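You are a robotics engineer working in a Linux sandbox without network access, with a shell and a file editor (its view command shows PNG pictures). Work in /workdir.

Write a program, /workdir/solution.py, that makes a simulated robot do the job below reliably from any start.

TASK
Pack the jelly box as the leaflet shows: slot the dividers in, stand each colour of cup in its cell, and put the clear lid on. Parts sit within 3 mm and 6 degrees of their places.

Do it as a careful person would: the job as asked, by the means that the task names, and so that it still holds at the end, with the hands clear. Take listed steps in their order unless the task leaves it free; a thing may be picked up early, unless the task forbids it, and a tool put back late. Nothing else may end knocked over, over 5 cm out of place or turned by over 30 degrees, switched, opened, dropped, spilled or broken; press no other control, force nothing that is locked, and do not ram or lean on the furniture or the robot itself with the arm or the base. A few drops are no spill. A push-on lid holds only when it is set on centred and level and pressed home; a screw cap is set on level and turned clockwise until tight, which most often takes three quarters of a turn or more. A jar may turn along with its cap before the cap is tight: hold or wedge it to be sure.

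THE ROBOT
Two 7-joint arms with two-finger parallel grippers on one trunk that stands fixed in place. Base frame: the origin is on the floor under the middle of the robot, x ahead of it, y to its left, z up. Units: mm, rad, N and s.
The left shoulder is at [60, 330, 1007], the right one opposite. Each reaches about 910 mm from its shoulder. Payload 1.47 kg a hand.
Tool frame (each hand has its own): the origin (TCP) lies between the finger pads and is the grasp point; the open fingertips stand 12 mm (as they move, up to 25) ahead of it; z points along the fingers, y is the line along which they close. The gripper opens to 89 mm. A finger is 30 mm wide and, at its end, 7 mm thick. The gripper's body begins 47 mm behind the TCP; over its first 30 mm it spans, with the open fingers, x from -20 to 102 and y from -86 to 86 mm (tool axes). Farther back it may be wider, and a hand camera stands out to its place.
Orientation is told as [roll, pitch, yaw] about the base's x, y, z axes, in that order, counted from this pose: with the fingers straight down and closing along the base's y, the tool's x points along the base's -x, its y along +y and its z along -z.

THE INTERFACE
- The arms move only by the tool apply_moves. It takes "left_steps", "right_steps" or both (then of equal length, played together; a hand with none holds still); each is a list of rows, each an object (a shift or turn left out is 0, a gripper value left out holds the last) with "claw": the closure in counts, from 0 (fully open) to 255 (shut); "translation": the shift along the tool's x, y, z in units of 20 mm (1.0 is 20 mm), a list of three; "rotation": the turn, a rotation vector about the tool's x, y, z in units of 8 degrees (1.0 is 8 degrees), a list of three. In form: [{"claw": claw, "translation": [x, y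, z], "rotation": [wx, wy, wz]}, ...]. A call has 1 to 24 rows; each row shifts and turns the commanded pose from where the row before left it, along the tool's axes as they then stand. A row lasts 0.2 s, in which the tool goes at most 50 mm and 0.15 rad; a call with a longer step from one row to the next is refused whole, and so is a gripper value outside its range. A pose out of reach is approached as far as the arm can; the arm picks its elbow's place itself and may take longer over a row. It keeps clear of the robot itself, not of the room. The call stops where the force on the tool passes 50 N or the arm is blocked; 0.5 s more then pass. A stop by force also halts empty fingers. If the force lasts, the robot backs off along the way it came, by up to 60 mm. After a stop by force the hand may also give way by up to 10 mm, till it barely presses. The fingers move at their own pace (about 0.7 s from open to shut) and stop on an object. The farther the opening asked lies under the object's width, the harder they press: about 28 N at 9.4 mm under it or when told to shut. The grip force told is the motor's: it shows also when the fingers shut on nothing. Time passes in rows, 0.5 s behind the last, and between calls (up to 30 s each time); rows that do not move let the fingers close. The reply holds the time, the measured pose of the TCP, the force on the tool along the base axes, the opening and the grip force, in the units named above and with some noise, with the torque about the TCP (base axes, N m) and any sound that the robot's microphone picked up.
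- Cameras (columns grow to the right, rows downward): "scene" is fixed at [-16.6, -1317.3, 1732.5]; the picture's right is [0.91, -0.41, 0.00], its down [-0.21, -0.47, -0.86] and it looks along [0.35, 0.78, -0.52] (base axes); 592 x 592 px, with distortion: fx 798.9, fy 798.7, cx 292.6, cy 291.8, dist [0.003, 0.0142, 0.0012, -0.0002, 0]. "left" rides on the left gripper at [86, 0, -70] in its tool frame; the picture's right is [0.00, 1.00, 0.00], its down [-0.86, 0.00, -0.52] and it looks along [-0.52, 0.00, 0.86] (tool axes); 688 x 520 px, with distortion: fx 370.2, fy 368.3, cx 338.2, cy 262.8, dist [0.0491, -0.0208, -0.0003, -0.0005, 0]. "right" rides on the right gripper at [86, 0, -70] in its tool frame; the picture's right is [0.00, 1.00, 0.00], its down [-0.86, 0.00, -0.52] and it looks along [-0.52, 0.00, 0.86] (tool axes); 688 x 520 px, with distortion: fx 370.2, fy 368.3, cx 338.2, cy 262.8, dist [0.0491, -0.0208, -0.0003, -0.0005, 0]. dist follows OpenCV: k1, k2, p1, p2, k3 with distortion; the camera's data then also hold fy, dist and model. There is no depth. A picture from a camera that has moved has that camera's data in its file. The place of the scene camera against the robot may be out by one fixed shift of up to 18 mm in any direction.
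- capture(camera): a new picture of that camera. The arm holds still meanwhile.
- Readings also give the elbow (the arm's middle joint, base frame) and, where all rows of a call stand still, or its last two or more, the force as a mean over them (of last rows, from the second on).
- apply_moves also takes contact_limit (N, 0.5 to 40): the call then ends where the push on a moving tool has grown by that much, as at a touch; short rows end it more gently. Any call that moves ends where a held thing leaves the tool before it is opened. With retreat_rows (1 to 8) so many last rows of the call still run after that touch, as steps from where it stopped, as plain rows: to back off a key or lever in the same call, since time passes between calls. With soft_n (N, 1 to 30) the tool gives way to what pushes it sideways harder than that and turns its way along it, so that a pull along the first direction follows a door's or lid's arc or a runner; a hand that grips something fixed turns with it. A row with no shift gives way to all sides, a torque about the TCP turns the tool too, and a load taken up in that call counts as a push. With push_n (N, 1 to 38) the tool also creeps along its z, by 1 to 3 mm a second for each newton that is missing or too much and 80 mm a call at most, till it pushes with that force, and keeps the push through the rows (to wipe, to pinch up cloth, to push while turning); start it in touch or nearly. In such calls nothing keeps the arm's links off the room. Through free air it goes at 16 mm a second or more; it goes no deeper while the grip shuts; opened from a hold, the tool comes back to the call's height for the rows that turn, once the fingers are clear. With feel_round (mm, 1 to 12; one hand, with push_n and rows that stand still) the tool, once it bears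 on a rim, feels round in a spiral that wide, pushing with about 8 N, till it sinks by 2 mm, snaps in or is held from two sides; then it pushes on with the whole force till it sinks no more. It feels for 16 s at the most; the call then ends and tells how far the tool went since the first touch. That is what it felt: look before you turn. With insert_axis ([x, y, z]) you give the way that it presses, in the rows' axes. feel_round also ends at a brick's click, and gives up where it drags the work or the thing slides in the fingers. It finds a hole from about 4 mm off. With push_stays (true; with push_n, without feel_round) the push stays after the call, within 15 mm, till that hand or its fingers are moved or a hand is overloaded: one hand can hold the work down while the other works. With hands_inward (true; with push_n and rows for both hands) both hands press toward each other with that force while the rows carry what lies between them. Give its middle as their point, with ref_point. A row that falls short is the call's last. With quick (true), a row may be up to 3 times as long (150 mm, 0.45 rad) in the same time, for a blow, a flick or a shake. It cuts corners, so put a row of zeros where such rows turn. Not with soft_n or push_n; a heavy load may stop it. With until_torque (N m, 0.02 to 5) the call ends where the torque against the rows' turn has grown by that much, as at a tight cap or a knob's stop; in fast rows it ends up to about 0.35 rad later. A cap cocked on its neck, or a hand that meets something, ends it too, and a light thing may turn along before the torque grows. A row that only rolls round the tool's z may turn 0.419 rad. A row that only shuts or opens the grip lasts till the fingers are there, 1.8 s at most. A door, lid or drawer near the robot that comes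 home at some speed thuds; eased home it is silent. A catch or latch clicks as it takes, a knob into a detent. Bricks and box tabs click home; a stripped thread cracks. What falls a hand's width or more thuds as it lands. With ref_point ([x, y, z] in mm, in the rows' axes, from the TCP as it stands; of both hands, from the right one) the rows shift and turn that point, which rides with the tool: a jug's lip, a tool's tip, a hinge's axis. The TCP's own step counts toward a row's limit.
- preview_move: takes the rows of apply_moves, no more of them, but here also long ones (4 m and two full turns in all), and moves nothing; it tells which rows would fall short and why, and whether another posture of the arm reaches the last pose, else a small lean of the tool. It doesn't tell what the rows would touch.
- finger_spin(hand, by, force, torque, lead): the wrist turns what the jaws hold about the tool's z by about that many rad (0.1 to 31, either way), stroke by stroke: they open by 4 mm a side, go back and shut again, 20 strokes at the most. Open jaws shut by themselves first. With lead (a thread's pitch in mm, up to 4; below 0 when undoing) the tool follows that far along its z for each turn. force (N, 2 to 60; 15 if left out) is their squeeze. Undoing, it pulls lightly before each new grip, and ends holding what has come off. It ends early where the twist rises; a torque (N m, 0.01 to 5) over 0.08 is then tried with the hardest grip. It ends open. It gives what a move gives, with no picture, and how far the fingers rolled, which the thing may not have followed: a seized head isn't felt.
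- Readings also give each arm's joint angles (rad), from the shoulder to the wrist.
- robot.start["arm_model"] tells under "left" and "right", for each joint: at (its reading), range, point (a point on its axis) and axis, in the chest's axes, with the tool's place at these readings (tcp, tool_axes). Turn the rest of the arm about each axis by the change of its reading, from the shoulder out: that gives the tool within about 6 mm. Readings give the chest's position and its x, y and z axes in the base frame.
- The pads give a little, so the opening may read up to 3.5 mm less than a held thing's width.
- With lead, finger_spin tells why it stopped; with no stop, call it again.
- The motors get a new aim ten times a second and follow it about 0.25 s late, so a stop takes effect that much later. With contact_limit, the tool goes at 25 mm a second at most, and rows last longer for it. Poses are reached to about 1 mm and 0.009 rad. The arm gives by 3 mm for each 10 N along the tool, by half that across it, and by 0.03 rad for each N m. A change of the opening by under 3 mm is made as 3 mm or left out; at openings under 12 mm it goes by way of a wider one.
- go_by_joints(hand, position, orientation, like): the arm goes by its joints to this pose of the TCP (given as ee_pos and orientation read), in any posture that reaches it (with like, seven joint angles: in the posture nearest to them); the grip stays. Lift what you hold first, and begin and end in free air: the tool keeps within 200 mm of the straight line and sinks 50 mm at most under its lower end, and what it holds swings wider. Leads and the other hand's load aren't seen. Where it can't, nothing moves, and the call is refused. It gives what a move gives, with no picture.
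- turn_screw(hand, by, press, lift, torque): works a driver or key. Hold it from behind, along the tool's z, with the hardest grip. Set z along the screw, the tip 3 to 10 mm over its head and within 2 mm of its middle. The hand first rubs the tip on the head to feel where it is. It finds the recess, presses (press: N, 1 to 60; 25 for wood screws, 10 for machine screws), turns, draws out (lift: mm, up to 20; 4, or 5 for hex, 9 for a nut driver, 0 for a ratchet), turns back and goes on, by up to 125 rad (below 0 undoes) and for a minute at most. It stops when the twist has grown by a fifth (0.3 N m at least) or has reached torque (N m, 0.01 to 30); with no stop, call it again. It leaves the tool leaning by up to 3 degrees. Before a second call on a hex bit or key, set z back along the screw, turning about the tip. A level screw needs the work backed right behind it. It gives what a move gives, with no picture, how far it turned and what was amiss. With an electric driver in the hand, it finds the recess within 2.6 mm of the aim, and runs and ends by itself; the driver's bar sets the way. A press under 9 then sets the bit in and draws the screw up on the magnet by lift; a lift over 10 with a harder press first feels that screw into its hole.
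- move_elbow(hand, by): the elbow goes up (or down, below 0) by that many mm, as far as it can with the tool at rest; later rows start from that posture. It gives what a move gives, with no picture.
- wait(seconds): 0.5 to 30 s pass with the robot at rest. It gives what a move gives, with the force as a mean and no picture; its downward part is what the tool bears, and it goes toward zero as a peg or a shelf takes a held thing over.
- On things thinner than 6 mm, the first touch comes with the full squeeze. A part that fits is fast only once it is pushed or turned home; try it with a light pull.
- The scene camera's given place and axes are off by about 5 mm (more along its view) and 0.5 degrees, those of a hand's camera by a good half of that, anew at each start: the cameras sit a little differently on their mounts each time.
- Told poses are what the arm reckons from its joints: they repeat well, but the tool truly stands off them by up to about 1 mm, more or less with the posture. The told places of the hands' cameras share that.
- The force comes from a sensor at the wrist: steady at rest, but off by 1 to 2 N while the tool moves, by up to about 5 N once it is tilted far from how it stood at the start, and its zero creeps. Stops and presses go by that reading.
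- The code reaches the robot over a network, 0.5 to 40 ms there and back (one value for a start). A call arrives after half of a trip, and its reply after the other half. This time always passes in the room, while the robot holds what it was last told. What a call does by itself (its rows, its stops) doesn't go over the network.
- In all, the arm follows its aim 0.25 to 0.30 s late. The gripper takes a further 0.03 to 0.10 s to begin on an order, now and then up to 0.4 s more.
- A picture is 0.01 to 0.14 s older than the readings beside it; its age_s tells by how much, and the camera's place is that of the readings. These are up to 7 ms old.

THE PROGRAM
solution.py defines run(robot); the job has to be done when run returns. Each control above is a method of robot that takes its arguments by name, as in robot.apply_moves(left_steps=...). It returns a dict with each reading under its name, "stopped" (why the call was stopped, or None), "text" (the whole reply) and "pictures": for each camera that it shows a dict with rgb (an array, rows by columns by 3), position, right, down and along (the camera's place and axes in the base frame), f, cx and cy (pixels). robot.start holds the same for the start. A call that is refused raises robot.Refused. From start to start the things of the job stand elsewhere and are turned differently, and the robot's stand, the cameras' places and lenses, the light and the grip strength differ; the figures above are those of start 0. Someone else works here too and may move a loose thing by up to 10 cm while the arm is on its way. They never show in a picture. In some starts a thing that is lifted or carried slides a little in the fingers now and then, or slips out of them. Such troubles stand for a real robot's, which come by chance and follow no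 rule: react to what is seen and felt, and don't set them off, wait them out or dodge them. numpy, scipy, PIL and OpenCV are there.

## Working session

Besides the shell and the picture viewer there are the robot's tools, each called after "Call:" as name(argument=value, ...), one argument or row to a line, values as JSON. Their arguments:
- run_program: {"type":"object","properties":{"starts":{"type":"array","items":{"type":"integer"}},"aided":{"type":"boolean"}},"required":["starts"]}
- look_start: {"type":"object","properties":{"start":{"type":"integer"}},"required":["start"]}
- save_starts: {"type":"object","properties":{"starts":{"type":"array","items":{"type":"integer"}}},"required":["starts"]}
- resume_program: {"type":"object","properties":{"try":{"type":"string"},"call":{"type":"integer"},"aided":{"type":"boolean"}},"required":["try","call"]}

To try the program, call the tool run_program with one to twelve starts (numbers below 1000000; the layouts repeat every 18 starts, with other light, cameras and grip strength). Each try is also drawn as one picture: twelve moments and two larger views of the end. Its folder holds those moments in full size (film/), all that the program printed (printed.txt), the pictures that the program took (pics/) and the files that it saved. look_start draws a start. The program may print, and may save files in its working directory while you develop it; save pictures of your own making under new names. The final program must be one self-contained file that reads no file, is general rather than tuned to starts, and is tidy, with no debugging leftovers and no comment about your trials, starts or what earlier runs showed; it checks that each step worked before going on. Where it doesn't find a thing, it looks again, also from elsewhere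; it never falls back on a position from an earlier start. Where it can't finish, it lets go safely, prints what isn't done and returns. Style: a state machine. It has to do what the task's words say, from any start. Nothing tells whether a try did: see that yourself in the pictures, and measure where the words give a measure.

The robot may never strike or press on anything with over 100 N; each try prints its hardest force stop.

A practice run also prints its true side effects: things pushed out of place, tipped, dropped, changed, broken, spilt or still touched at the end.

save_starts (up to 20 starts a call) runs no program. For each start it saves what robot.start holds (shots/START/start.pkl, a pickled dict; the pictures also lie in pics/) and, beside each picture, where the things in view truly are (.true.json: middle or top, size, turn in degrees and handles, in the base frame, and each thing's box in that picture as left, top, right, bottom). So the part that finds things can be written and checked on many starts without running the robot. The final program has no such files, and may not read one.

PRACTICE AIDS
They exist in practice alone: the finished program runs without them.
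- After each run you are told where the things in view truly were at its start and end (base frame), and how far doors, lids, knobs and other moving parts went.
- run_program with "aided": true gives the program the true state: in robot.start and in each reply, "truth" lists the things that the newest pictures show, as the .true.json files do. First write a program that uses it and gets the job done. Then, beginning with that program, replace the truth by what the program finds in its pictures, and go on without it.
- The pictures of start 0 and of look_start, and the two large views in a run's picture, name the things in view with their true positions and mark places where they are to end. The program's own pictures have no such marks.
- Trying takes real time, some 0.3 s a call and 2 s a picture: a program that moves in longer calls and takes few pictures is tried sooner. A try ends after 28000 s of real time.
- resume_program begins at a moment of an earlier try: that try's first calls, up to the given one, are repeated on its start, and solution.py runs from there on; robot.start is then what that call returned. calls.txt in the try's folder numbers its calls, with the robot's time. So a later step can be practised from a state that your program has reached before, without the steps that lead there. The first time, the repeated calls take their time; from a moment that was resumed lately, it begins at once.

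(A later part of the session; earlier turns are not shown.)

View /workdir/tmp/lf.png

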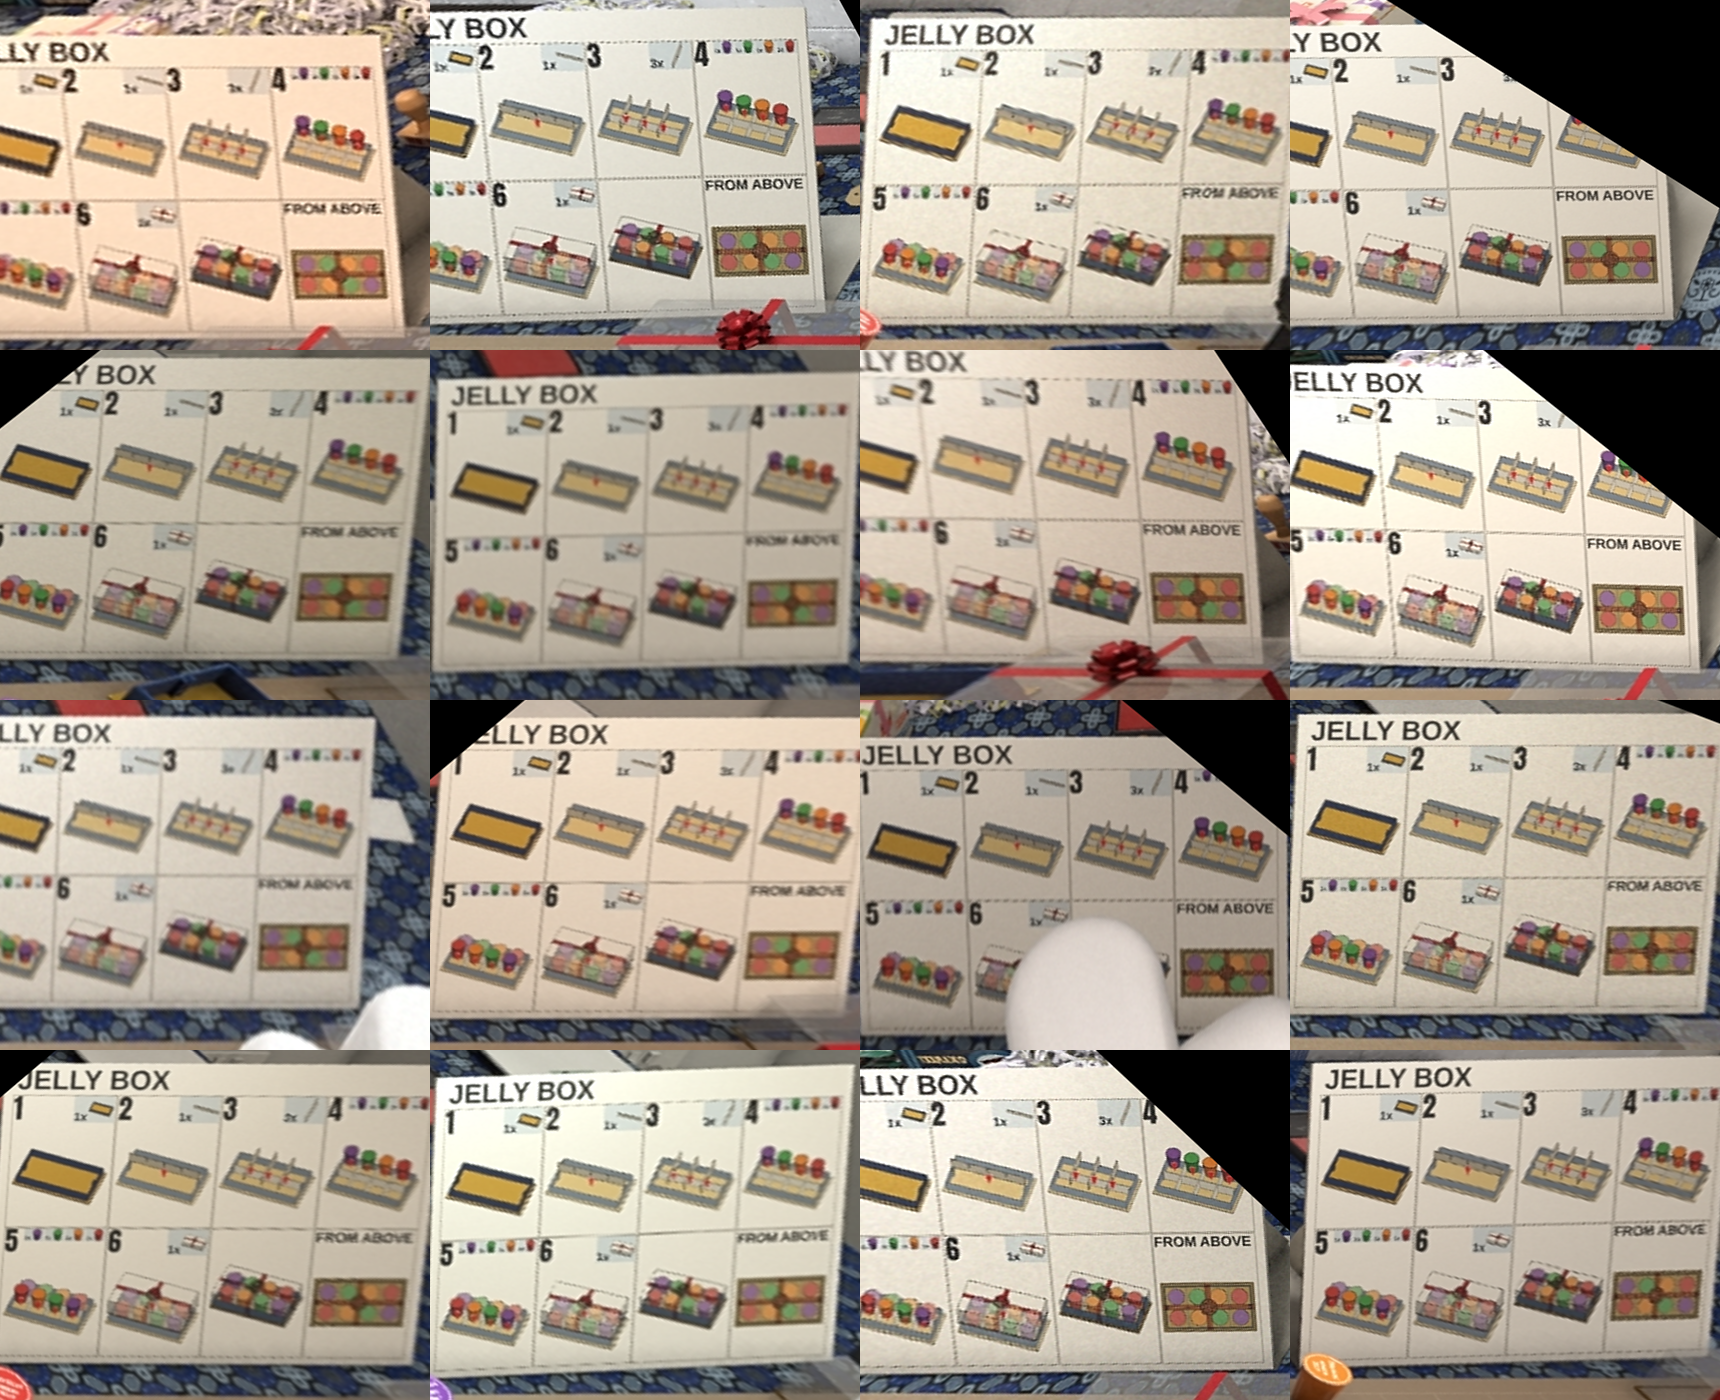

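```bash
mkdir -p /workdir/dev; cd /workdir; cat > dev/base.py <<'E'
import numpy as np, cv2, pickle
from scipy.spatial.transform import Rotation as Rot
R0=np.diag([-1.,1.,-1.])
def ori2R(o): return Rot.from_euler('xyz',o).as_matrix()@R0
def R2ori(R): return Rot.from_matrix(R@R0).as_euler('xyz')
def down(yaw=0,pitch=0,roll=0): return ori2R(np.radians([roll,pitch,yaw]))
class Bot:
    def __init__(s,robot):
        s.r=robot; s.last=robot.start; s.log=[]
    def pose(s,h): return np.array(s.last[h+'_ee_pos'],float),ori2R(s.last[h+'_orientation'])
    def rows(s,p0,Ra,p1,Rb,step=40,rstep=0.12,claw=None):
        w=Rot.from_matrix(Ra.T@Rb).as_rotvec()
        n=max(1,int(np.ceil(max(np.linalg.norm(p1-p0)/step,np.linalg.norm(w)/rstep))))
        out=[]
        for i in range(n):
            R=Ra@Rot.from_rotvec(w*i/n).as_matrix()
            row={'translation':(R.T@(p1-p0)/n/20).tolist(),'rotation':(np.degrees(w/n)/8).tolist()}
            if claw is not None: row['claw']=claw
            out.append(row)
        return out
    def move(s,h,p,R=None,step=40,claw=None,**kw):
        p0,Ra=s.pose(h)
        if R is None: R=Ra
        rows=s.rows(p0,Ra,np.array(p,float),R,step,claw=claw)
        for k in range(0,len(rows),24):
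            s.last=s.r.apply_moves(**{h+'_steps':rows[k:k+24]},**kw)
            if s.last['stopped']: print('STOP',s.last['stopped']);break
        q,Rq=s.pose(h)
        print(h,'->',np.round(p,1),'err',np.round(q-p,2),'rot',np.round(Rot.from_matrix(Rq@R.T).as_rotvec(),4),'F',s.last[h+'_ft_force'],'J',s.last[h+'_joint angles'],'t',s.last['t'])
    def claw(s,h,c):
        s.last=s.r.apply_moves(**{h+'_steps':[{'claw':c}]})
        print(h,'claw',c,'open',s.last[h+'_opening'],'force',s.last[h+'_finger_force'],'t',s.last['t'])
    def snap(s,h,name):
        r=s.r.capture(camera=h)
        if h+'_ee_pos' in r or h=='scene': s.last={**s.last,**r}
        s.log.append((name,h,r))
        pickle.dump((name,h,r),open(f'snap_{name}.pkl','wb'))
        return r
E
cat dev/base.py > solution.py; cat >> solution.py <<'E'
def run(robot):
    b=Bot(robot)
    print([m for m in dir(robot) if not m.startswith('_')])
    b.move('left',[430,330,1080],down())
    print(b.last.keys(), list(b.last['pictures'].keys()))
    print(b.last['text'])
    b.move('right',[628,16,900],down()); r=b.snap('right','box_a'); print(r.keys()); print(r['text'])
    b.move('right',[628,-60,840],down(90)); b.snap('right','box_b')
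    b.move('right',[628,60,840],down(90)); b.snap('right','box_c')
    b.move('right',[600,-238,920],down(0))
    b.move('right',[520,-238,840],down(0)); b.snap('right','div_a')
    b.move('right',[480,-238,850],down(0,-25)); b.snap('right','div_b')
    b.move('right',[540,-238,900],down(0))
    b.move('right',[670,-238,900],down(0)); b.snap('right','lid_a')
    b.move('right',[560,-238,880],down(0,-30)); b.snap('right','lid_b')
    b.move('right',[500,-72,900],down(0))
    b.move('right',[495,-72,850],down(0)); b.snap('right','cup_a')
    for c in (0,50,100,128,150,180,200,220,240,255):
        b.claw('right',c)
        if c in (128,255): b.snap('right','claw_%d'%c)
    b.move('right',[650,-50,1000],down(0,-20),claw=0); b.snap('right','leaf_a')
E
```

```text
(no output)
```

Call:
run_program(
  starts=[0],
  aided=true,
)

```text
start 0: the program ran to its end; ended at 30 s after 34 calls; force stops 0; side effects: none; picture: runs/003_start0/film.png
truly, at the start (base frame, mm): blue gift box base middle [628.0, 16.0, 784.0], turned -90.0 degrees; long divider middle [501.0, -238.0, 789.0], turned -90.0 degrees; short divider middle [537.0, -178.0, 789.0], turned -90.0 degrees; short divider middle [536.0, -298.0, 789.0], turned -90.0 degrees; short divider middle [573.0, -238.0, 789.0], turned -90.0 degrees; red jelly cup middle [507.0, 169.0, 792.0], turned 91.0 degrees; orange jelly cup middle [533.0, 72.0, 792.0], turned -79.0 degrees; green jelly cup middle [689.0, 328.0, 792.0], turned -157.0 degrees; purple jelly cup middle [475.0, 99.0, 792.0], turned 167.0 degrees; red jelly cup middle [480.0, 286.0, 792.0], turned 165.0 degrees; orange jelly cup middle [689.0, 257.0, 792.0], turned -146.0 degrees; green jelly cup middle [505.0, 11.0, 792.0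], turned 88.0 degrees; purple jelly cup middle [495.0, -72.0, 792.0], turned 140.0 degrees; clear lid middle [680.0, -239.0, 808.0], turned -90.0 degrees; divider holder middle [537.0, -238.0, 777.0], turned -90.0 degrees; brown work board middle [608.0, 17.0, 764.0], turned -90.0 degrees
truly, at the end (base frame, mm): blue gift box base middle [628.0, 16.0, 784.0], turned -90.0 degrees; long divider middle [501.0, -238.0, 789.0], turned -90.0 degrees; short divider middle [537.0, -178.0, 789.0], turned -90.0 degrees; short divider middle [536.0, -298.0, 789.0], turned -90.0 degrees; short divider middle [573.0, -238.0, 789.0], turned -90.0 degrees; red jelly cup middle [507.0, 169.0, 792.0], turned 91.0 degrees; orange jelly cup middle [533.0, 72.0, 792.0], turned -79.0 degrees; green jelly cup middle [689.0, 328.0, 792.0], turned -157.0 degrees; purple jelly cup middle [475.0, 99.0, 792.0], turned 167.0 degrees; red jelly cup middle [480.0, 286.0, 792.0], turned 165.0 degrees; orange jelly cup middle [689.0, 257.0, 792.0], turned -146.0 degrees; green jelly cup middle [505.0, 11.0, 792.0], turned 88.0 degrees; purple jelly cup middle [495.0, -72.0, 792.0], turned 140.0 degrees; clear lid middle [680.0, -239.0, 808.0], turned -90.0 degrees; brown work board middle [608.0, 17.0, 764.0], turned -90.0 degrees; leaflet middle [867.0, -48.0, 893.0], turned -90.0 degrees
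nts allow a turn about the tool's z of: [1.047, -6.283]
chest position: [-0.0, 0.1, 1007.0]
chest axes: [[1.0, 0.0, 0.0], [0.0, 1.0, 0.0001], [0.0, -0.0001, 1.0]]
right -> [628  16 900] err [-0.3  0.3  0.2] rot [ 0.002 -0.    -0.002] F [-0.5, 0.5, 0.5] J [0.794, 0.798, -0.417, 1.131, 0.309, 1.272, -2.74] t 3.9
dict_keys(['stopped', 'text', 'taken', 'truth', 'pictures'])
taken
right -> [628 -60 840] err [ 0.2 28.7 23.1] rot [ 6.000e-04  1.900e-03 -6.038e-01] F [-0.1, 0.2, 0.1] J [-0.234, 1.504, 1.775, 1.272, -1.566, 1.785, -3.063] t 6.7
right -> [628  60 840] err [ -0.2 -90.4  23.1] rot [-0.0013  0.0025 -0.6018] F [-0.2, 0.1, -0.2] J [-0.234, 1.503, 1.773, 1.272, -1.564, 1.784, -3.063] t 7.5
right -> [ 600 -238  920] err [-1.8  0.2 -0.2] rot [-0.002 -0.007 -0.003] F [0.1, 0.4, 0.1] J [-0.815, 1.496, 1.915, 1.703, -1.452, 1.897, -2.217] t 9.9
right -> [ 520 -238  840] err [ 0.1 -0.6  0. ] rot [ 0.    -0.002  0.003] F [0.0, 0.0, -0.2] J [-1.031, 1.655, 1.82, 2.096, -1.518, 1.827, -2.084] t 11.1
right -> [ 480 -238  850] err [1.  0.  0.2] rot [-0.0036  0.0033  0.0003] F [0.5, -0.5, 0.5] J [-1.332, 1.709, 1.782, 2.599, -1.874, 1.655, -1.944] t 12.5
right -> [ 540 -238  900] err [ 0.5 -0.2  0.8] rot [ 0.004  0.005 -0.   ] F [-0.1, 0.1, -0.2] J [-0.948, 1.564, 1.925, 1.95, -1.421, 1.897, -2.114] t 13.9
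right -> [ 670 -238  900] err [-0.7  0.  -0.2] rot [ 0.     0.    -0.002] F [-0.1, 0.2, -0.1] J [-0.635, 1.478, 1.841, 1.381, -1.529, 1.854, -2.377] t 15.4
right -> [ 560 -238  880] err [-0.5  0.6 -0.3] rot [ 0.0043 -0.0064 -0.0015] F [0.1, -0.5, 0.3] J [-1.216, 1.635, 1.794, 2.395, -1.936, 1.552, -2.0] t 17.0
right -> [500 -72 900] err [ 0.1 -0.1 -0.5] rot [-0.003  0.003  0.   ] F [-0.1, 0.0, 0.1] J [-0.571, 1.499, 1.876, 1.871, -1.405, 1.843, -1.808] t 18.5
right -> [495 -72 850] err [0.2 0.  0. ] rot [0.    0.004 0.   ] F [-0.1, 0.1, 0.5] J [-0.606, 1.569, 1.796, 1.943, -1.484, 1.78, -1.794] t 19.5
right claw 0 open 88.7 force 0.1 t 20.2
right claw 50 open 71.9 force 0.0 t 21.2
right claw 100 open 53.9 force 0.0 t 22.1
right claw 128 open 44.1 force 0.0 t 23.1
right claw 150 open 36.8 force 0.0 t 24.0
right claw 180 open 26.1 force 0.0 t 25.0
right claw 200 open 18.8 force 0.1 t 25.9
right claw 220 open 11.9 force 0.1 t 26.8
right claw 240 open 6.1 force 0.1 t 27.8
right claw 255 open 0.0 force 22.1 t 28.5
right -> [ 650  -50 1000] err [ 0.2 -0.5 -0.2] rot [-0.0019  0.0001  0.0013] F [0.3, -0.5, 0.1] J [-0.365, 1.318, 1.873, 1.461, -1.665, 1.742, -2.051] t 30.3
```

```bash
cd /workdir; ls runs/003_start0 runs/003_start0/pics | head -70; head -c 3000 runs/003_start0/printed.txt; head -c 1200 runs/003_start0/calls.txt
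```

```text
runs/003_start0:
calls.txt
film
film.png
pics
printed.txt
snap_box_a.pkl
snap_box_b.pkl
snap_box_c.pkl
snap_claw_128.pkl
snap_claw_255.pkl
snap_cup_a.pkl
snap_div_a.pkl
snap_div_b.pkl
snap_leaf_a.pkl
snap_lid_a.pkl
snap_lid_b.pkl
solution.py

runs/003_start0/pics:
000_left.json
000_left.png
000_right.json
000_right.png
000_scene.json
000_scene.png
003_right.json
003_right.png
006_right.json
006_right.png
008_right.json
008_right.png
011_right.json
011_right.png
014_right.json
014_right.png
017_right.json
017_right.png
019_right.json
019_right.png
023_right.json
023_right.png
028_right.json
028_right.png
036_right.json
036_right.png
039_right.json
039_right.png
['Refused', 'start']
left -> [ 430  330 1080] err [ 0.  -0.4  0.2] rot [-0.004  0.     0.   ] F [0.1, -0.4, -0.3] J [0.55, -0.415, -0.44, 2.079, -0.169, 1.443, -2.976] t 1.6
dict_keys(['stopped', 'text', 't', 'left_ee_pos', 'left_orientation', 'left_ft_force', 'left_wrist_torque', 'left_opening', 'left_finger_force', 'left_joint angles', 'left_elbow', 'right_ee_pos', 'right_orientation', 'right_ft_force', 'right_wrist_torque', 'right_opening', 'right_finger_force', 'right_joint angles', 'right_elbow', "left joints allow a turn about the tool's z of", 'chest position', 'chest axes', 'truth', 'pictures']) []
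t: 1.6
left_ee_pos: [430.0, 329.6, 1080.2]
left_orientation: [-0.004, 0.0, 0.0]
left_ft_force: [0.1, -0.4, -0.3]
left_wrist_torque: [0.06, 0.01, 0.01]
left_opening: 88.7
left_finger_force: 0.0
left_joint angles: [0.55, -0.415, -0.44, 2.079, -0.169, 1.443, -2.976]
left_elbow: [8.0, 388.0, 1294.0]
right_ee_pos: [369.4, -132.5, 1087.8]
right_orientation: [0.002, 0.0, -0.002]
right_ft_force: [0.1, 0.2, -0.1]
right_wrist_torque: [-0.03, 0.02, 0.0]
right_opening: 88.7
right_finger_force: 0.1
right_joint angles: [1.042, -0.41, -0.374, 2.065, -0.145, 1.461, -2.428]
right_elbow: [40.0, -402.1, 1295.0]
left joints allow a turn about the tool's z of: [1.047, -6.283]
chest position: [-0.0, 0.1, 1007.0]
chest axes: [[1.0, 0.0, 0.0], [0.0, 1.0, 0.0001], [0.0, -0.0001, 1.0]]
right -> [628  16 900] err [-0.3  0.3  0.2] rot [ 0.002 -0.    -0.002] F [-0.5, 0.5, 0.5] J [0.794, 0.798, -0.417, 1.131, 0.309, 1.272, -2.74] t 3.9
dict_keys(['stopped', 'text', 'taken', 'truth', 'pictures'])
taken
right -> [628 -60 840] err [ 0.2 28.7 23.1] rot [ 6.000e-04  1.900e-03 -6.038e-01] F [-0.1, 0.2, 0.1] J [-0.234, 1.504, 1.775, 1.272, -1.566, 1.785, -3.063] t 6.7
right -> [628  60 840] err [ -0.2 -90.4  23.1] rot [-0.0013  0.0025 -0.6018] F [-0.2, 0.1, -0.2] J [-0.234, 1.503, 1.773, 1.272, -1.564, 1.784, -3.063] t 7.5
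right -> [ 600 -238  920] err [-1.8  0.2 -0.2] rot [-0.002 -0.007 -0.003] F [0.1, 0.4, 0.1] J [-0.815, 1.496, 1.915, 1.703, -1.452, 1.897, -2.217] t 9.9
right -> [ 520 -238  840] err [ 0.1 -0.6  0. ] rot [ 0.    -0.002  0.003] F [0.0, 0.0, -0.2] J [-1.031, 1.655, 1.82, 2.096, -1.518, 1.827, -2.084] t 11.1
right -> [ 480 -238  850] err [1.  0.  0.2] rot [-0.0036  0.0033  0.0003] F [0.5, -0.5, 0.5] J [-1.332, 1.709, 1.782, 2.599, -1.874, 1.655, -1.944] t 12.5
right -> [ 540 -238  900] err [ 0.5 -0.2  0.8] rot [ 0.004  0.005 -0.   ] F [-0.1, 0.1, -0.2] J [-0.948, 1.564, 1.925, 1.95, -1.421, 1.897, -2.114] t 13.9
right -> [ 670 -238  900] err [-0.7  0.  -0.2] rot [ 0.     0.    -0.002] F [-0.1, 0.2, -0.1] J [-0.635, 1.478, 1.841, 1.381, -1.529, 1.854, -2.377] t 15.4
right -> [ 560 -238  880] err [-0.5  0.6 -0.3] rot [ 0.0043 -0.0064 -0.0015] F [0.1, -0.5, 0.3] J [-1.216, 1.635, 1.794, 2.395, -1.936, 1.552, -2.0] t 17.0
right -> [500 -72 900] err [ 0.1 -0.1 -0.5] rot [-0.003  0.003  0.   ] F [-0.1, 0.0, 0.1] J [-0.571, 1.499, 1.876, 1.871, -1.405, 1.843, -1.808] t 181 1.6 s apply_moves
2 3.9 s apply_moves
3 4.0 s capture
4 6.7 s apply_moves
5 6.7 s capture
6 7.5 s apply_moves
7 7.5 s capture
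8 9.9 s apply_moves
9 11.1 s apply_moves
10 11.2 s capture
11 12.5 s apply_moves
12 12.5 s capture
13 13.9 s apply_moves
14 15.4 s apply_moves
15 15.4 s capture
16 17.0 s apply_moves
17 17.0 s capture
18 18.5 s apply_moves
19 19.5 s apply_moves
20 19.5 s capture
21 20.2 s apply_moves
22 21.2 s apply_moves
23 22.1 s apply_moves
24 23.1 s apply_moves
25 23.1 s capture
26 24.0 s apply_moves
27 25.0 s apply_moves
28 25.9 s apply_moves
29 26.8 s apply_moves
30 27.8 s apply_moves
31 28.5 s apply_moves
32 28.5 s capture
33 30.3 s apply_moves
34 30.3 s capture
```

```bash
cd /workdir; cat > dev/mont.py <<'E'
import sys,cv2,numpy as np
out,cols,scale=sys.argv[1],int(sys.argv[2]),float(sys.argv[3])
ims=[cv2.imread(f) for f in sys.argv[4:]]
ims=[cv2.resize(i,None,fx=scale,fy=scale,interpolation=cv2.INTER_CUBIC if scale>1 else cv2.INTER_AREA) for i in ims]
h=max(i.shape[0] for i in ims);w=max(i.shape[1] for i in ims)
rows=(len(ims)+cols-1)//cols
W=np.zeros((rows*h,cols*w,3),np.uint8)
for k,i in enumerate(ims):
    W[k//cols*h:k//cols*h+i.shape[0],k%cols*w:k%cols*w+i.shape[1]]=i
    cv2.putText(W,sys.argv[4+k].split('/')[-1][:24],(k%cols*w+3,k//cols*h+12),0,0.4,(0,255,255),1)
cv2.imwrite(out,W)
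E
P=runs/003_start0/pics; python3 dev/mont.py tmp/m.png 2 1.2 $P/003_right.png $P/006_right.png $P/011_right.png $P/014_right.png;  python3 dev/mont.py tmp/m2.png 3 1 $P/017_right.png $P/019_right.png $P/023_right.png $P/028_right.png $P/036_right.png $P/039_right.png
```

```text
(no output)
```

View /workdir/tmp/m.png

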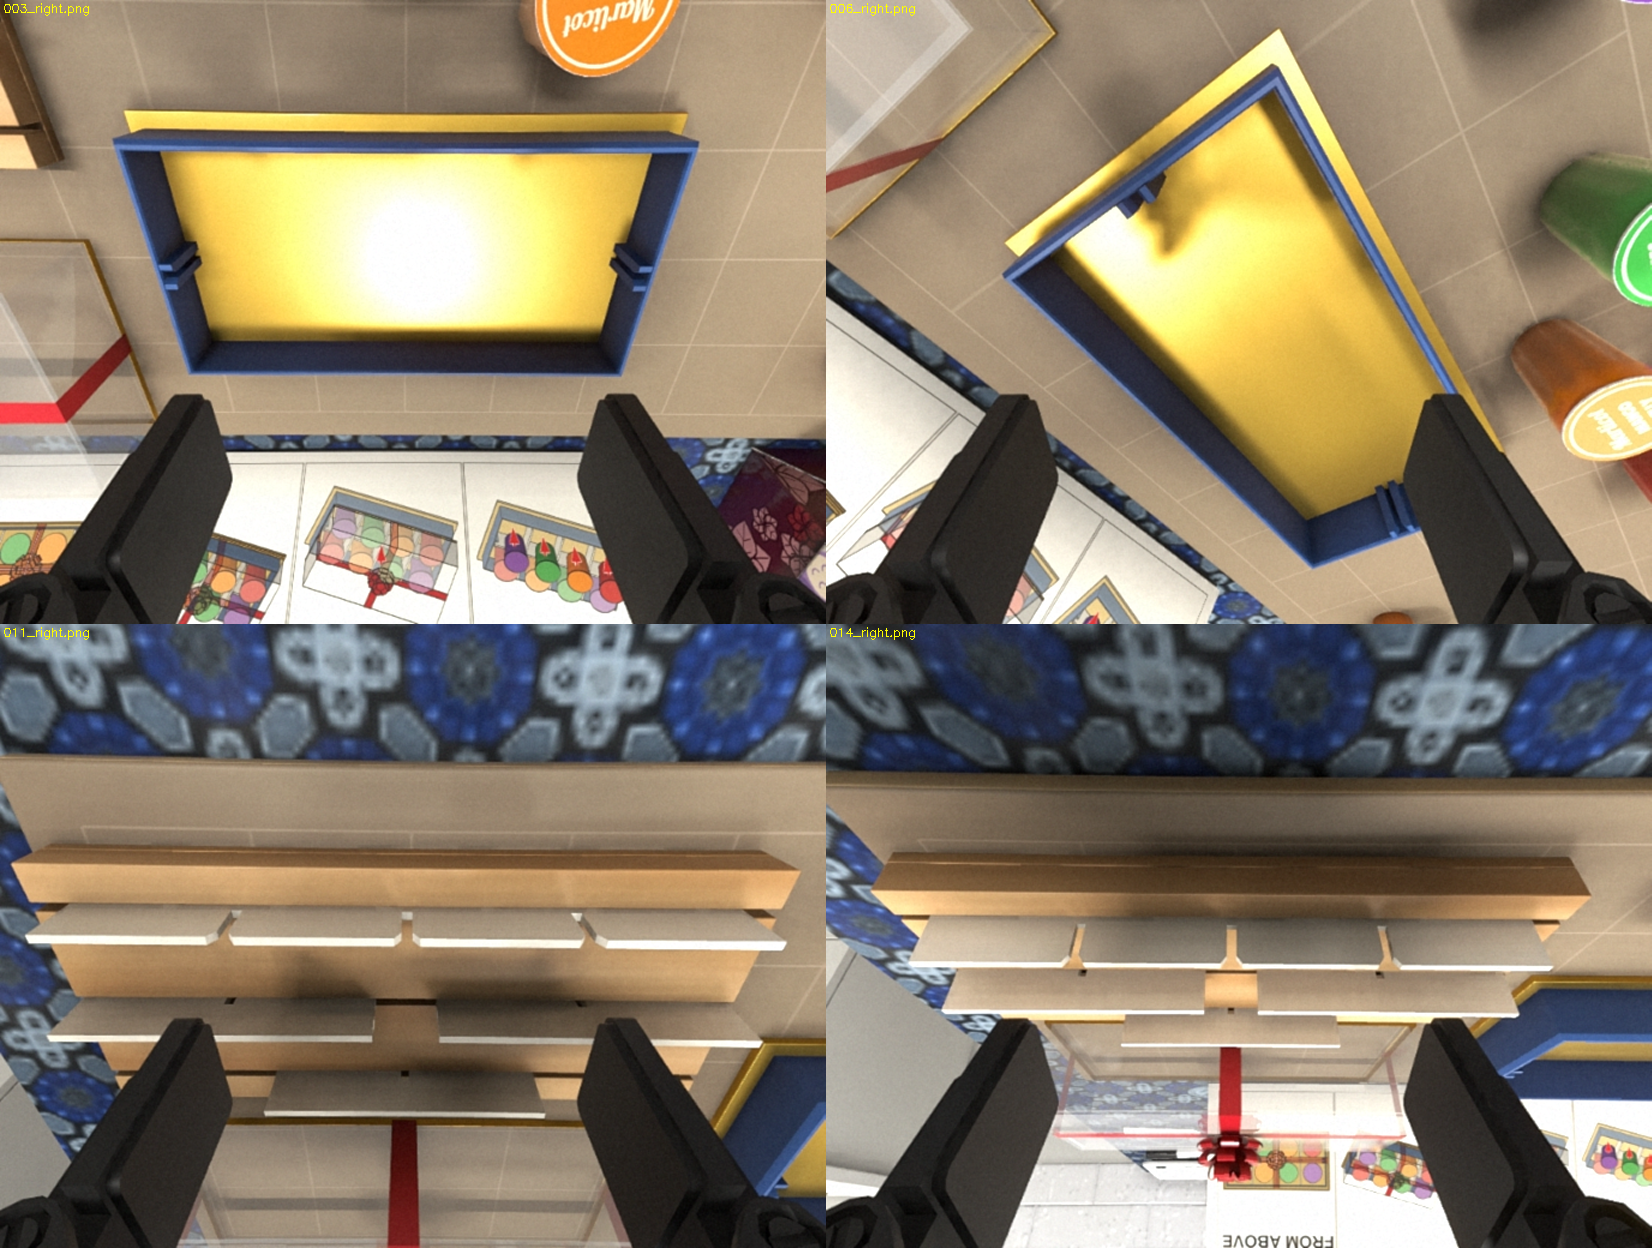

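View /workdir/tmp/m2.png

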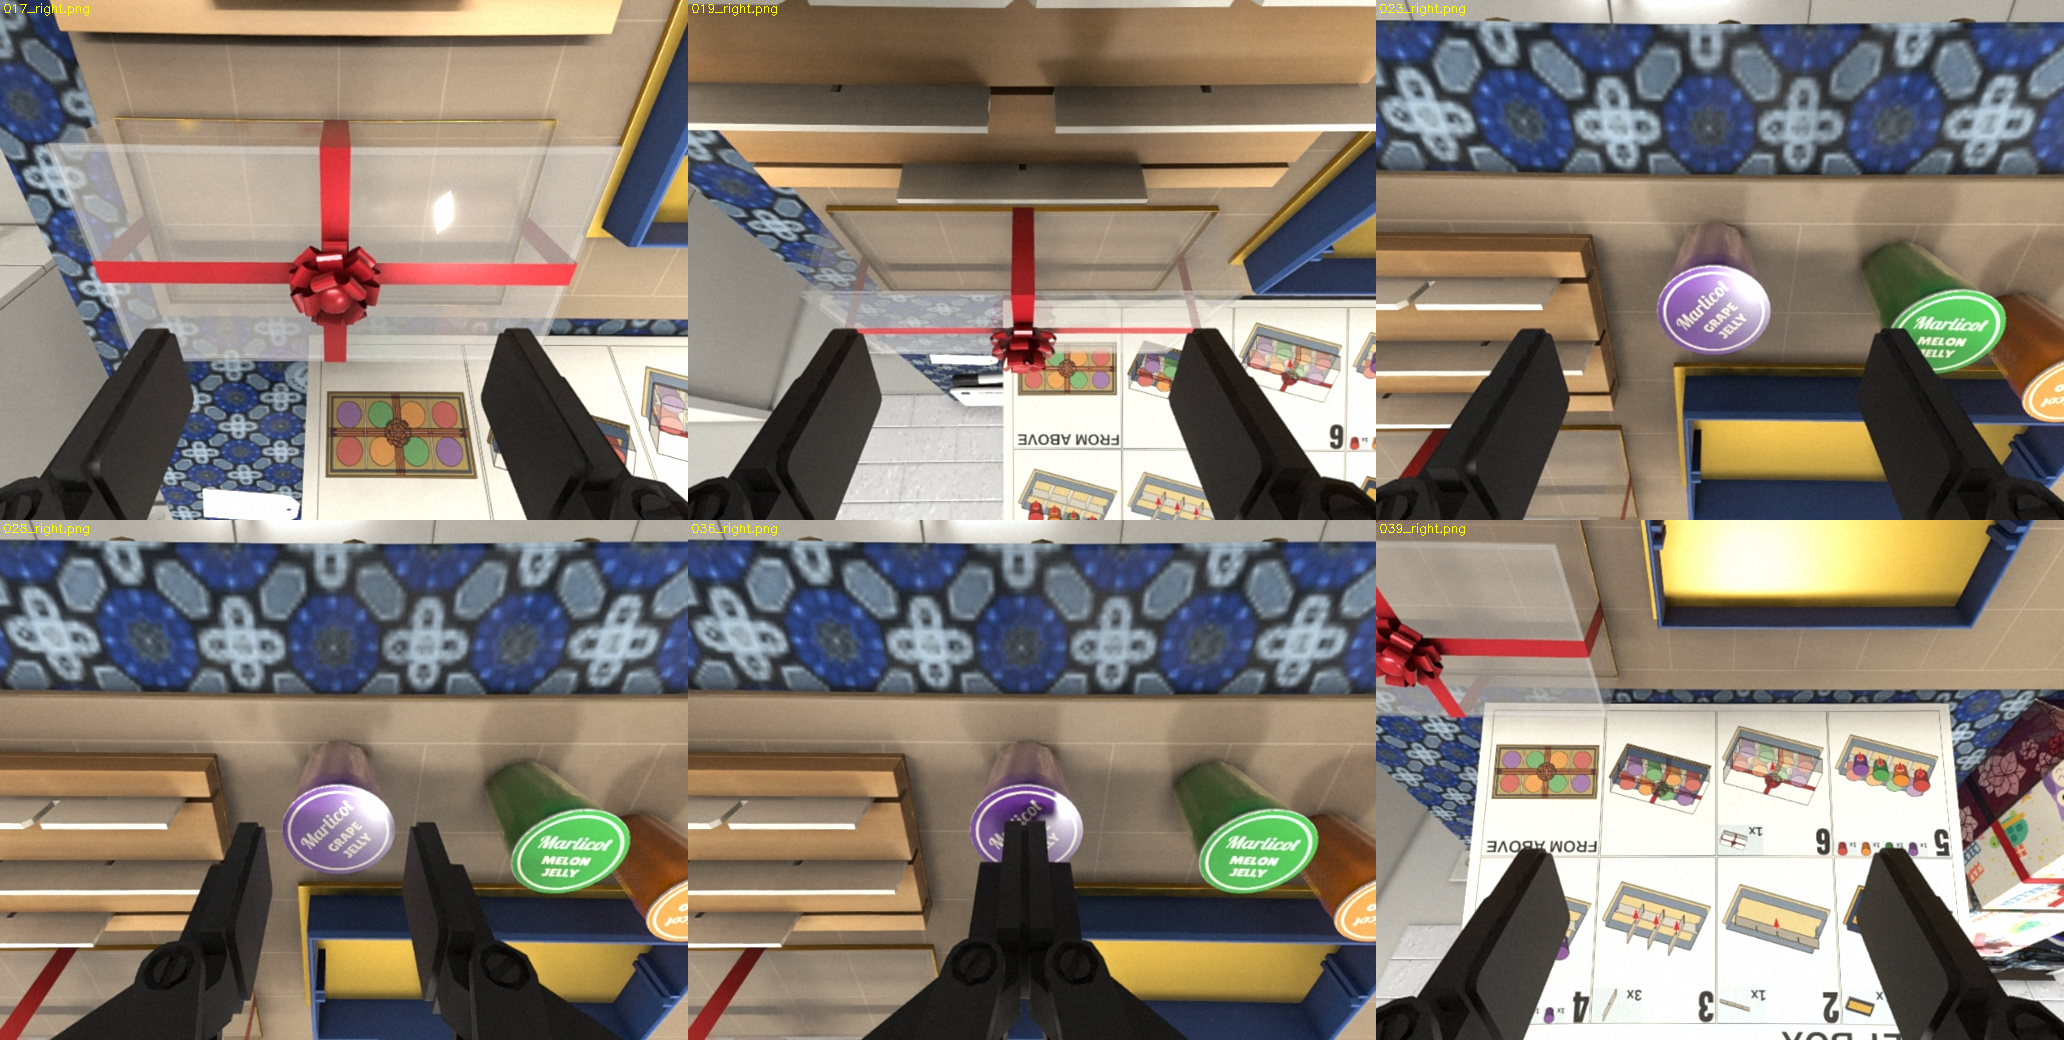

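```bash
cd /workdir; cat > tmp/a.py <<'E'
import sys; sys.path.insert(0,'dev')
from base import *
np.set_printoptions(precision=4,suppress=True,linewidth=200)
tiles=[]
for i in range(8):
    d=pickle.load(open(f'shots/{i}/start.pkl','rb'))
    for h in ('left','right'):
        c=d['pictures'][h]; p=np.array(d[h+'_ee_pos']);R=ori2R(d[h+'_orientation'])
        print(i,h,R.T@(c['position']-p),R.T@c['right'],R.T@c['along'],c['f'],c['fy'],c['cx'],c['cy'],c['dist'][:2],d[h+'_opening'])
        tiles.append(np.hstack([c['rgb'][310:390,130:210],c['rgb'][310:390,470:550]]))
W=np.vstack([np.hstack(tiles[k*4:k*4+4]) for k in range(4)])
cv2.imwrite('tmp/m.png',cv2.resize(W[...,::-1],None,fx=2,fy=2,interpolation=cv2.INTER_CUBIC))
def fk(m,q):
    T=np.eye(4)
    for a,p,q0,qq in zip(m['axis'],m['point'],m['at'],q):
        a=np.array(a)/np.linalg.norm(a);R=Rot.from_rotvec(a*(qq-q0)).as_matrix();M=np.eye(4);M[:3,:3]=R;M[:3,3]=p-R@p;T=T@M
    return T[:3,:3]@m['tcp']+T[:3,3]+[0,0,1007],T[:3,:3]@np.array(m['tool_axes']).T
m=pickle.load(open(f'shots/0/start.pkl','rb'))['arm_model']
for i in range(6):
    d=pickle.load(open(f'shots/{i}/start.pkl','rb'))
    for h in ('left','right'):
        p,R=fk(m[h],d[h+'_joint angles']); print(h,d[h+'_joint angles'],p-d[h+'_ee_pos'],Rot.from_matrix(R@ori2R(d[h+'_orientation']).T).as_rotvec())
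E
python3 tmp/a.py
```

```text
0 left [ 86.6992   0.3338 -69.8008] [-0.0004  1.     -0.0011] [-0.5176  0.0008  0.8556] 370.2 368.3 338.2 262.8 [ 0.0491 -0.0208] 88.7
0 right [ 87.0008   0.4686 -71.2992] [ 0.0001  1.     -0.0007] [-0.5174  0.0005  0.8557] 370.2 368.3 338.2 262.8 [ 0.0491 -0.0208] 88.7
1 left [ 85.9396  -0.1    -69.7283] [ 0.0008  1.     -0.0014] [-0.5165  0.0017  0.8563] 370.2 368.3 338.2 262.8 [ 0.0491 -0.0208] 88.9
1 right [ 85.7411  -0.4424 -71.0287] [ 0.0019  1.     -0.0023] [-0.517   0.0029  0.856 ] 370.2 368.3 338.2 262.8 [ 0.0491 -0.0208] 88.9
2 left [ 85.8593  -0.272  -70.2719] [0.0021 1.     0.0003] [-0.5149  0.0008  0.8573] 370.2 368.3 338.2 262.8 [ 0.0491 -0.0208] 88.9
2 right [ 86.1  -0.2 -70.8] [0.0022 1.     0.0008] [-0.5153  0.0005  0.857 ] 370.2 368.3 338.2 262.8 [ 0.0491 -0.0208] 88.9
3 left [ 86.2308   0.2359 -69.4859] [0.0016 1.     0.0008] [-0.5174  0.0003  0.8557] 370.2 368.3 338.2 262.8 [ 0.0491 -0.0208] 88.9
3 right [ 86.1   0.5 -70.9] [0.0002 1.     0.0003] [-0.5169 -0.0001  0.856 ] 370.2 368.3 338.2 262.8 [ 0.0491 -0.0208] 88.9
4 left [ 86.1621  -0.5274 -69.6725] [0.0005 1.     0.0008] [-0.5166 -0.0004  0.8563] 370.2 368.3 338.2 262.8 [ 0.0491 -0.0208] 88.8
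4 right [ 86.0459   0.     -71.0311] [0.0006 1.     0.0003] [-0.5167  0.      0.8562] 370.2 368.3 338.2 262.8 [ 0.0491 -0.0208] 88.8
5 left [ 86.5579  -0.7202 -69.7733] [0.0003 1.     0.0006] [-0.5164 -0.0004  0.8563] 370.2 368.3 338.2 262.8 [ 0.0491 -0.0208] 88.8
5 right [ 86.3577  -0.473  -70.8729] [0.0009 1.     0.0002] [-0.517   0.0002  0.8559] 370.2 368.3 338.2 262.8 [ 0.0491 -0.0208] 88.8
6 left [ 86.1591  -0.6329 -69.8739] [ 0.0003  1.     -0.0018] [-0.5179  0.0017  0.8554] 370.2 368.3 338.2 262.8 [ 0.0491 -0.0208] 88.9
6 right [ 86.3  -0.5 -70.9] [-0.0013  1.     -0.0025] [-0.5187  0.0014  0.8549] 370.2 368.3 338.2 262.8 [ 0.0491 -0.0208] 88.9
7 left [ 86.6  -0.3 -69.6] [-0.002   1.      0.0002] [-0.5179 -0.0012  0.8554] 370.2 368.3 338.2 262.8 [ 0.0491 -0.0208] 88.8
7 right [ 86.7578  -0.3423 -71.1731] [-0.0019  1.     -0.0008] [-0.5168 -0.0003  0.8561] 370.2 368.3 338.2 262.8 [ 0.0491 -0.0208] 88.8
left [0.691, -0.25, -0.239, 2.002, -0.058, 1.382, -2.669] [0.08   0.3927 0.1754] [ 0.0001 -0.0004  0.0008]
right [1.042, -0.41, -0.374, 2.065, -0.145, 1.461, -2.428] [-0.3606  0.1987 -0.1873] [0.0004 0.0004 0.0008]
left [0.637, -0.438, -0.284, 2.192, -0.12, 1.375, -2.74] [-0.2305 -0.4583 -0.3081] [-0.0008 -0.0002 -0.0004]
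right [1.051, -0.389, -0.375, 2.047, -0.14, 1.459, -2.423] [0.2178 0.3233 0.5579] [ 0.0009 -0.0026  0.0027]
left [1.14, -0.641, -0.805, 2.159, -0.449, 1.47, -2.649] [0.0135 0.3174 0.1049] [0.0004 0.0008 0.0016]
right [0.518, -0.003, 0.068, 1.876, 0.0, 1.271, -2.557] [-0.4328 -0.0105 -0.5562] [-0.0015  0.002   0.0014]
left [-1.04, -0.646, 0.749, 2.166, 0.421, 1.485, 2.702] [ 0.0078 -0.0104 -0.3828] [ 0.001  -0.0006  0.001 ]
right [0.635, -0.155, 0.068, 1.866, 0.01, 1.431, -2.442] [-0.4489  0.1411 -0.4114] [-0.0009  0.0003  0.0012]
left [1.428, -0.763, -0.812, 2.176, -0.525, 1.548, -2.351] [ 0.0912 -0.2363  0.1265] [-0.0023  0.0004  0.0004]
right [0.663, -0.19, 0.026, 1.948, 0.002, 1.381, -2.454] [-0.3436  0.4281 -0.1643] [-0.0006  0.0012  0.0006]
left [1.066, -0.632, -0.583, 2.112, -0.332, 1.578, -2.571] [-0.0058  0.7104 -0.0503] [0.0007 0.0016 0.0022]
right [1.515, -0.347, -0.904, 1.981, -0.278, 1.388, -2.449] [ 0.1119 -0.0211 -0.4837] [-0.0023  0.0006  0.0024]
```

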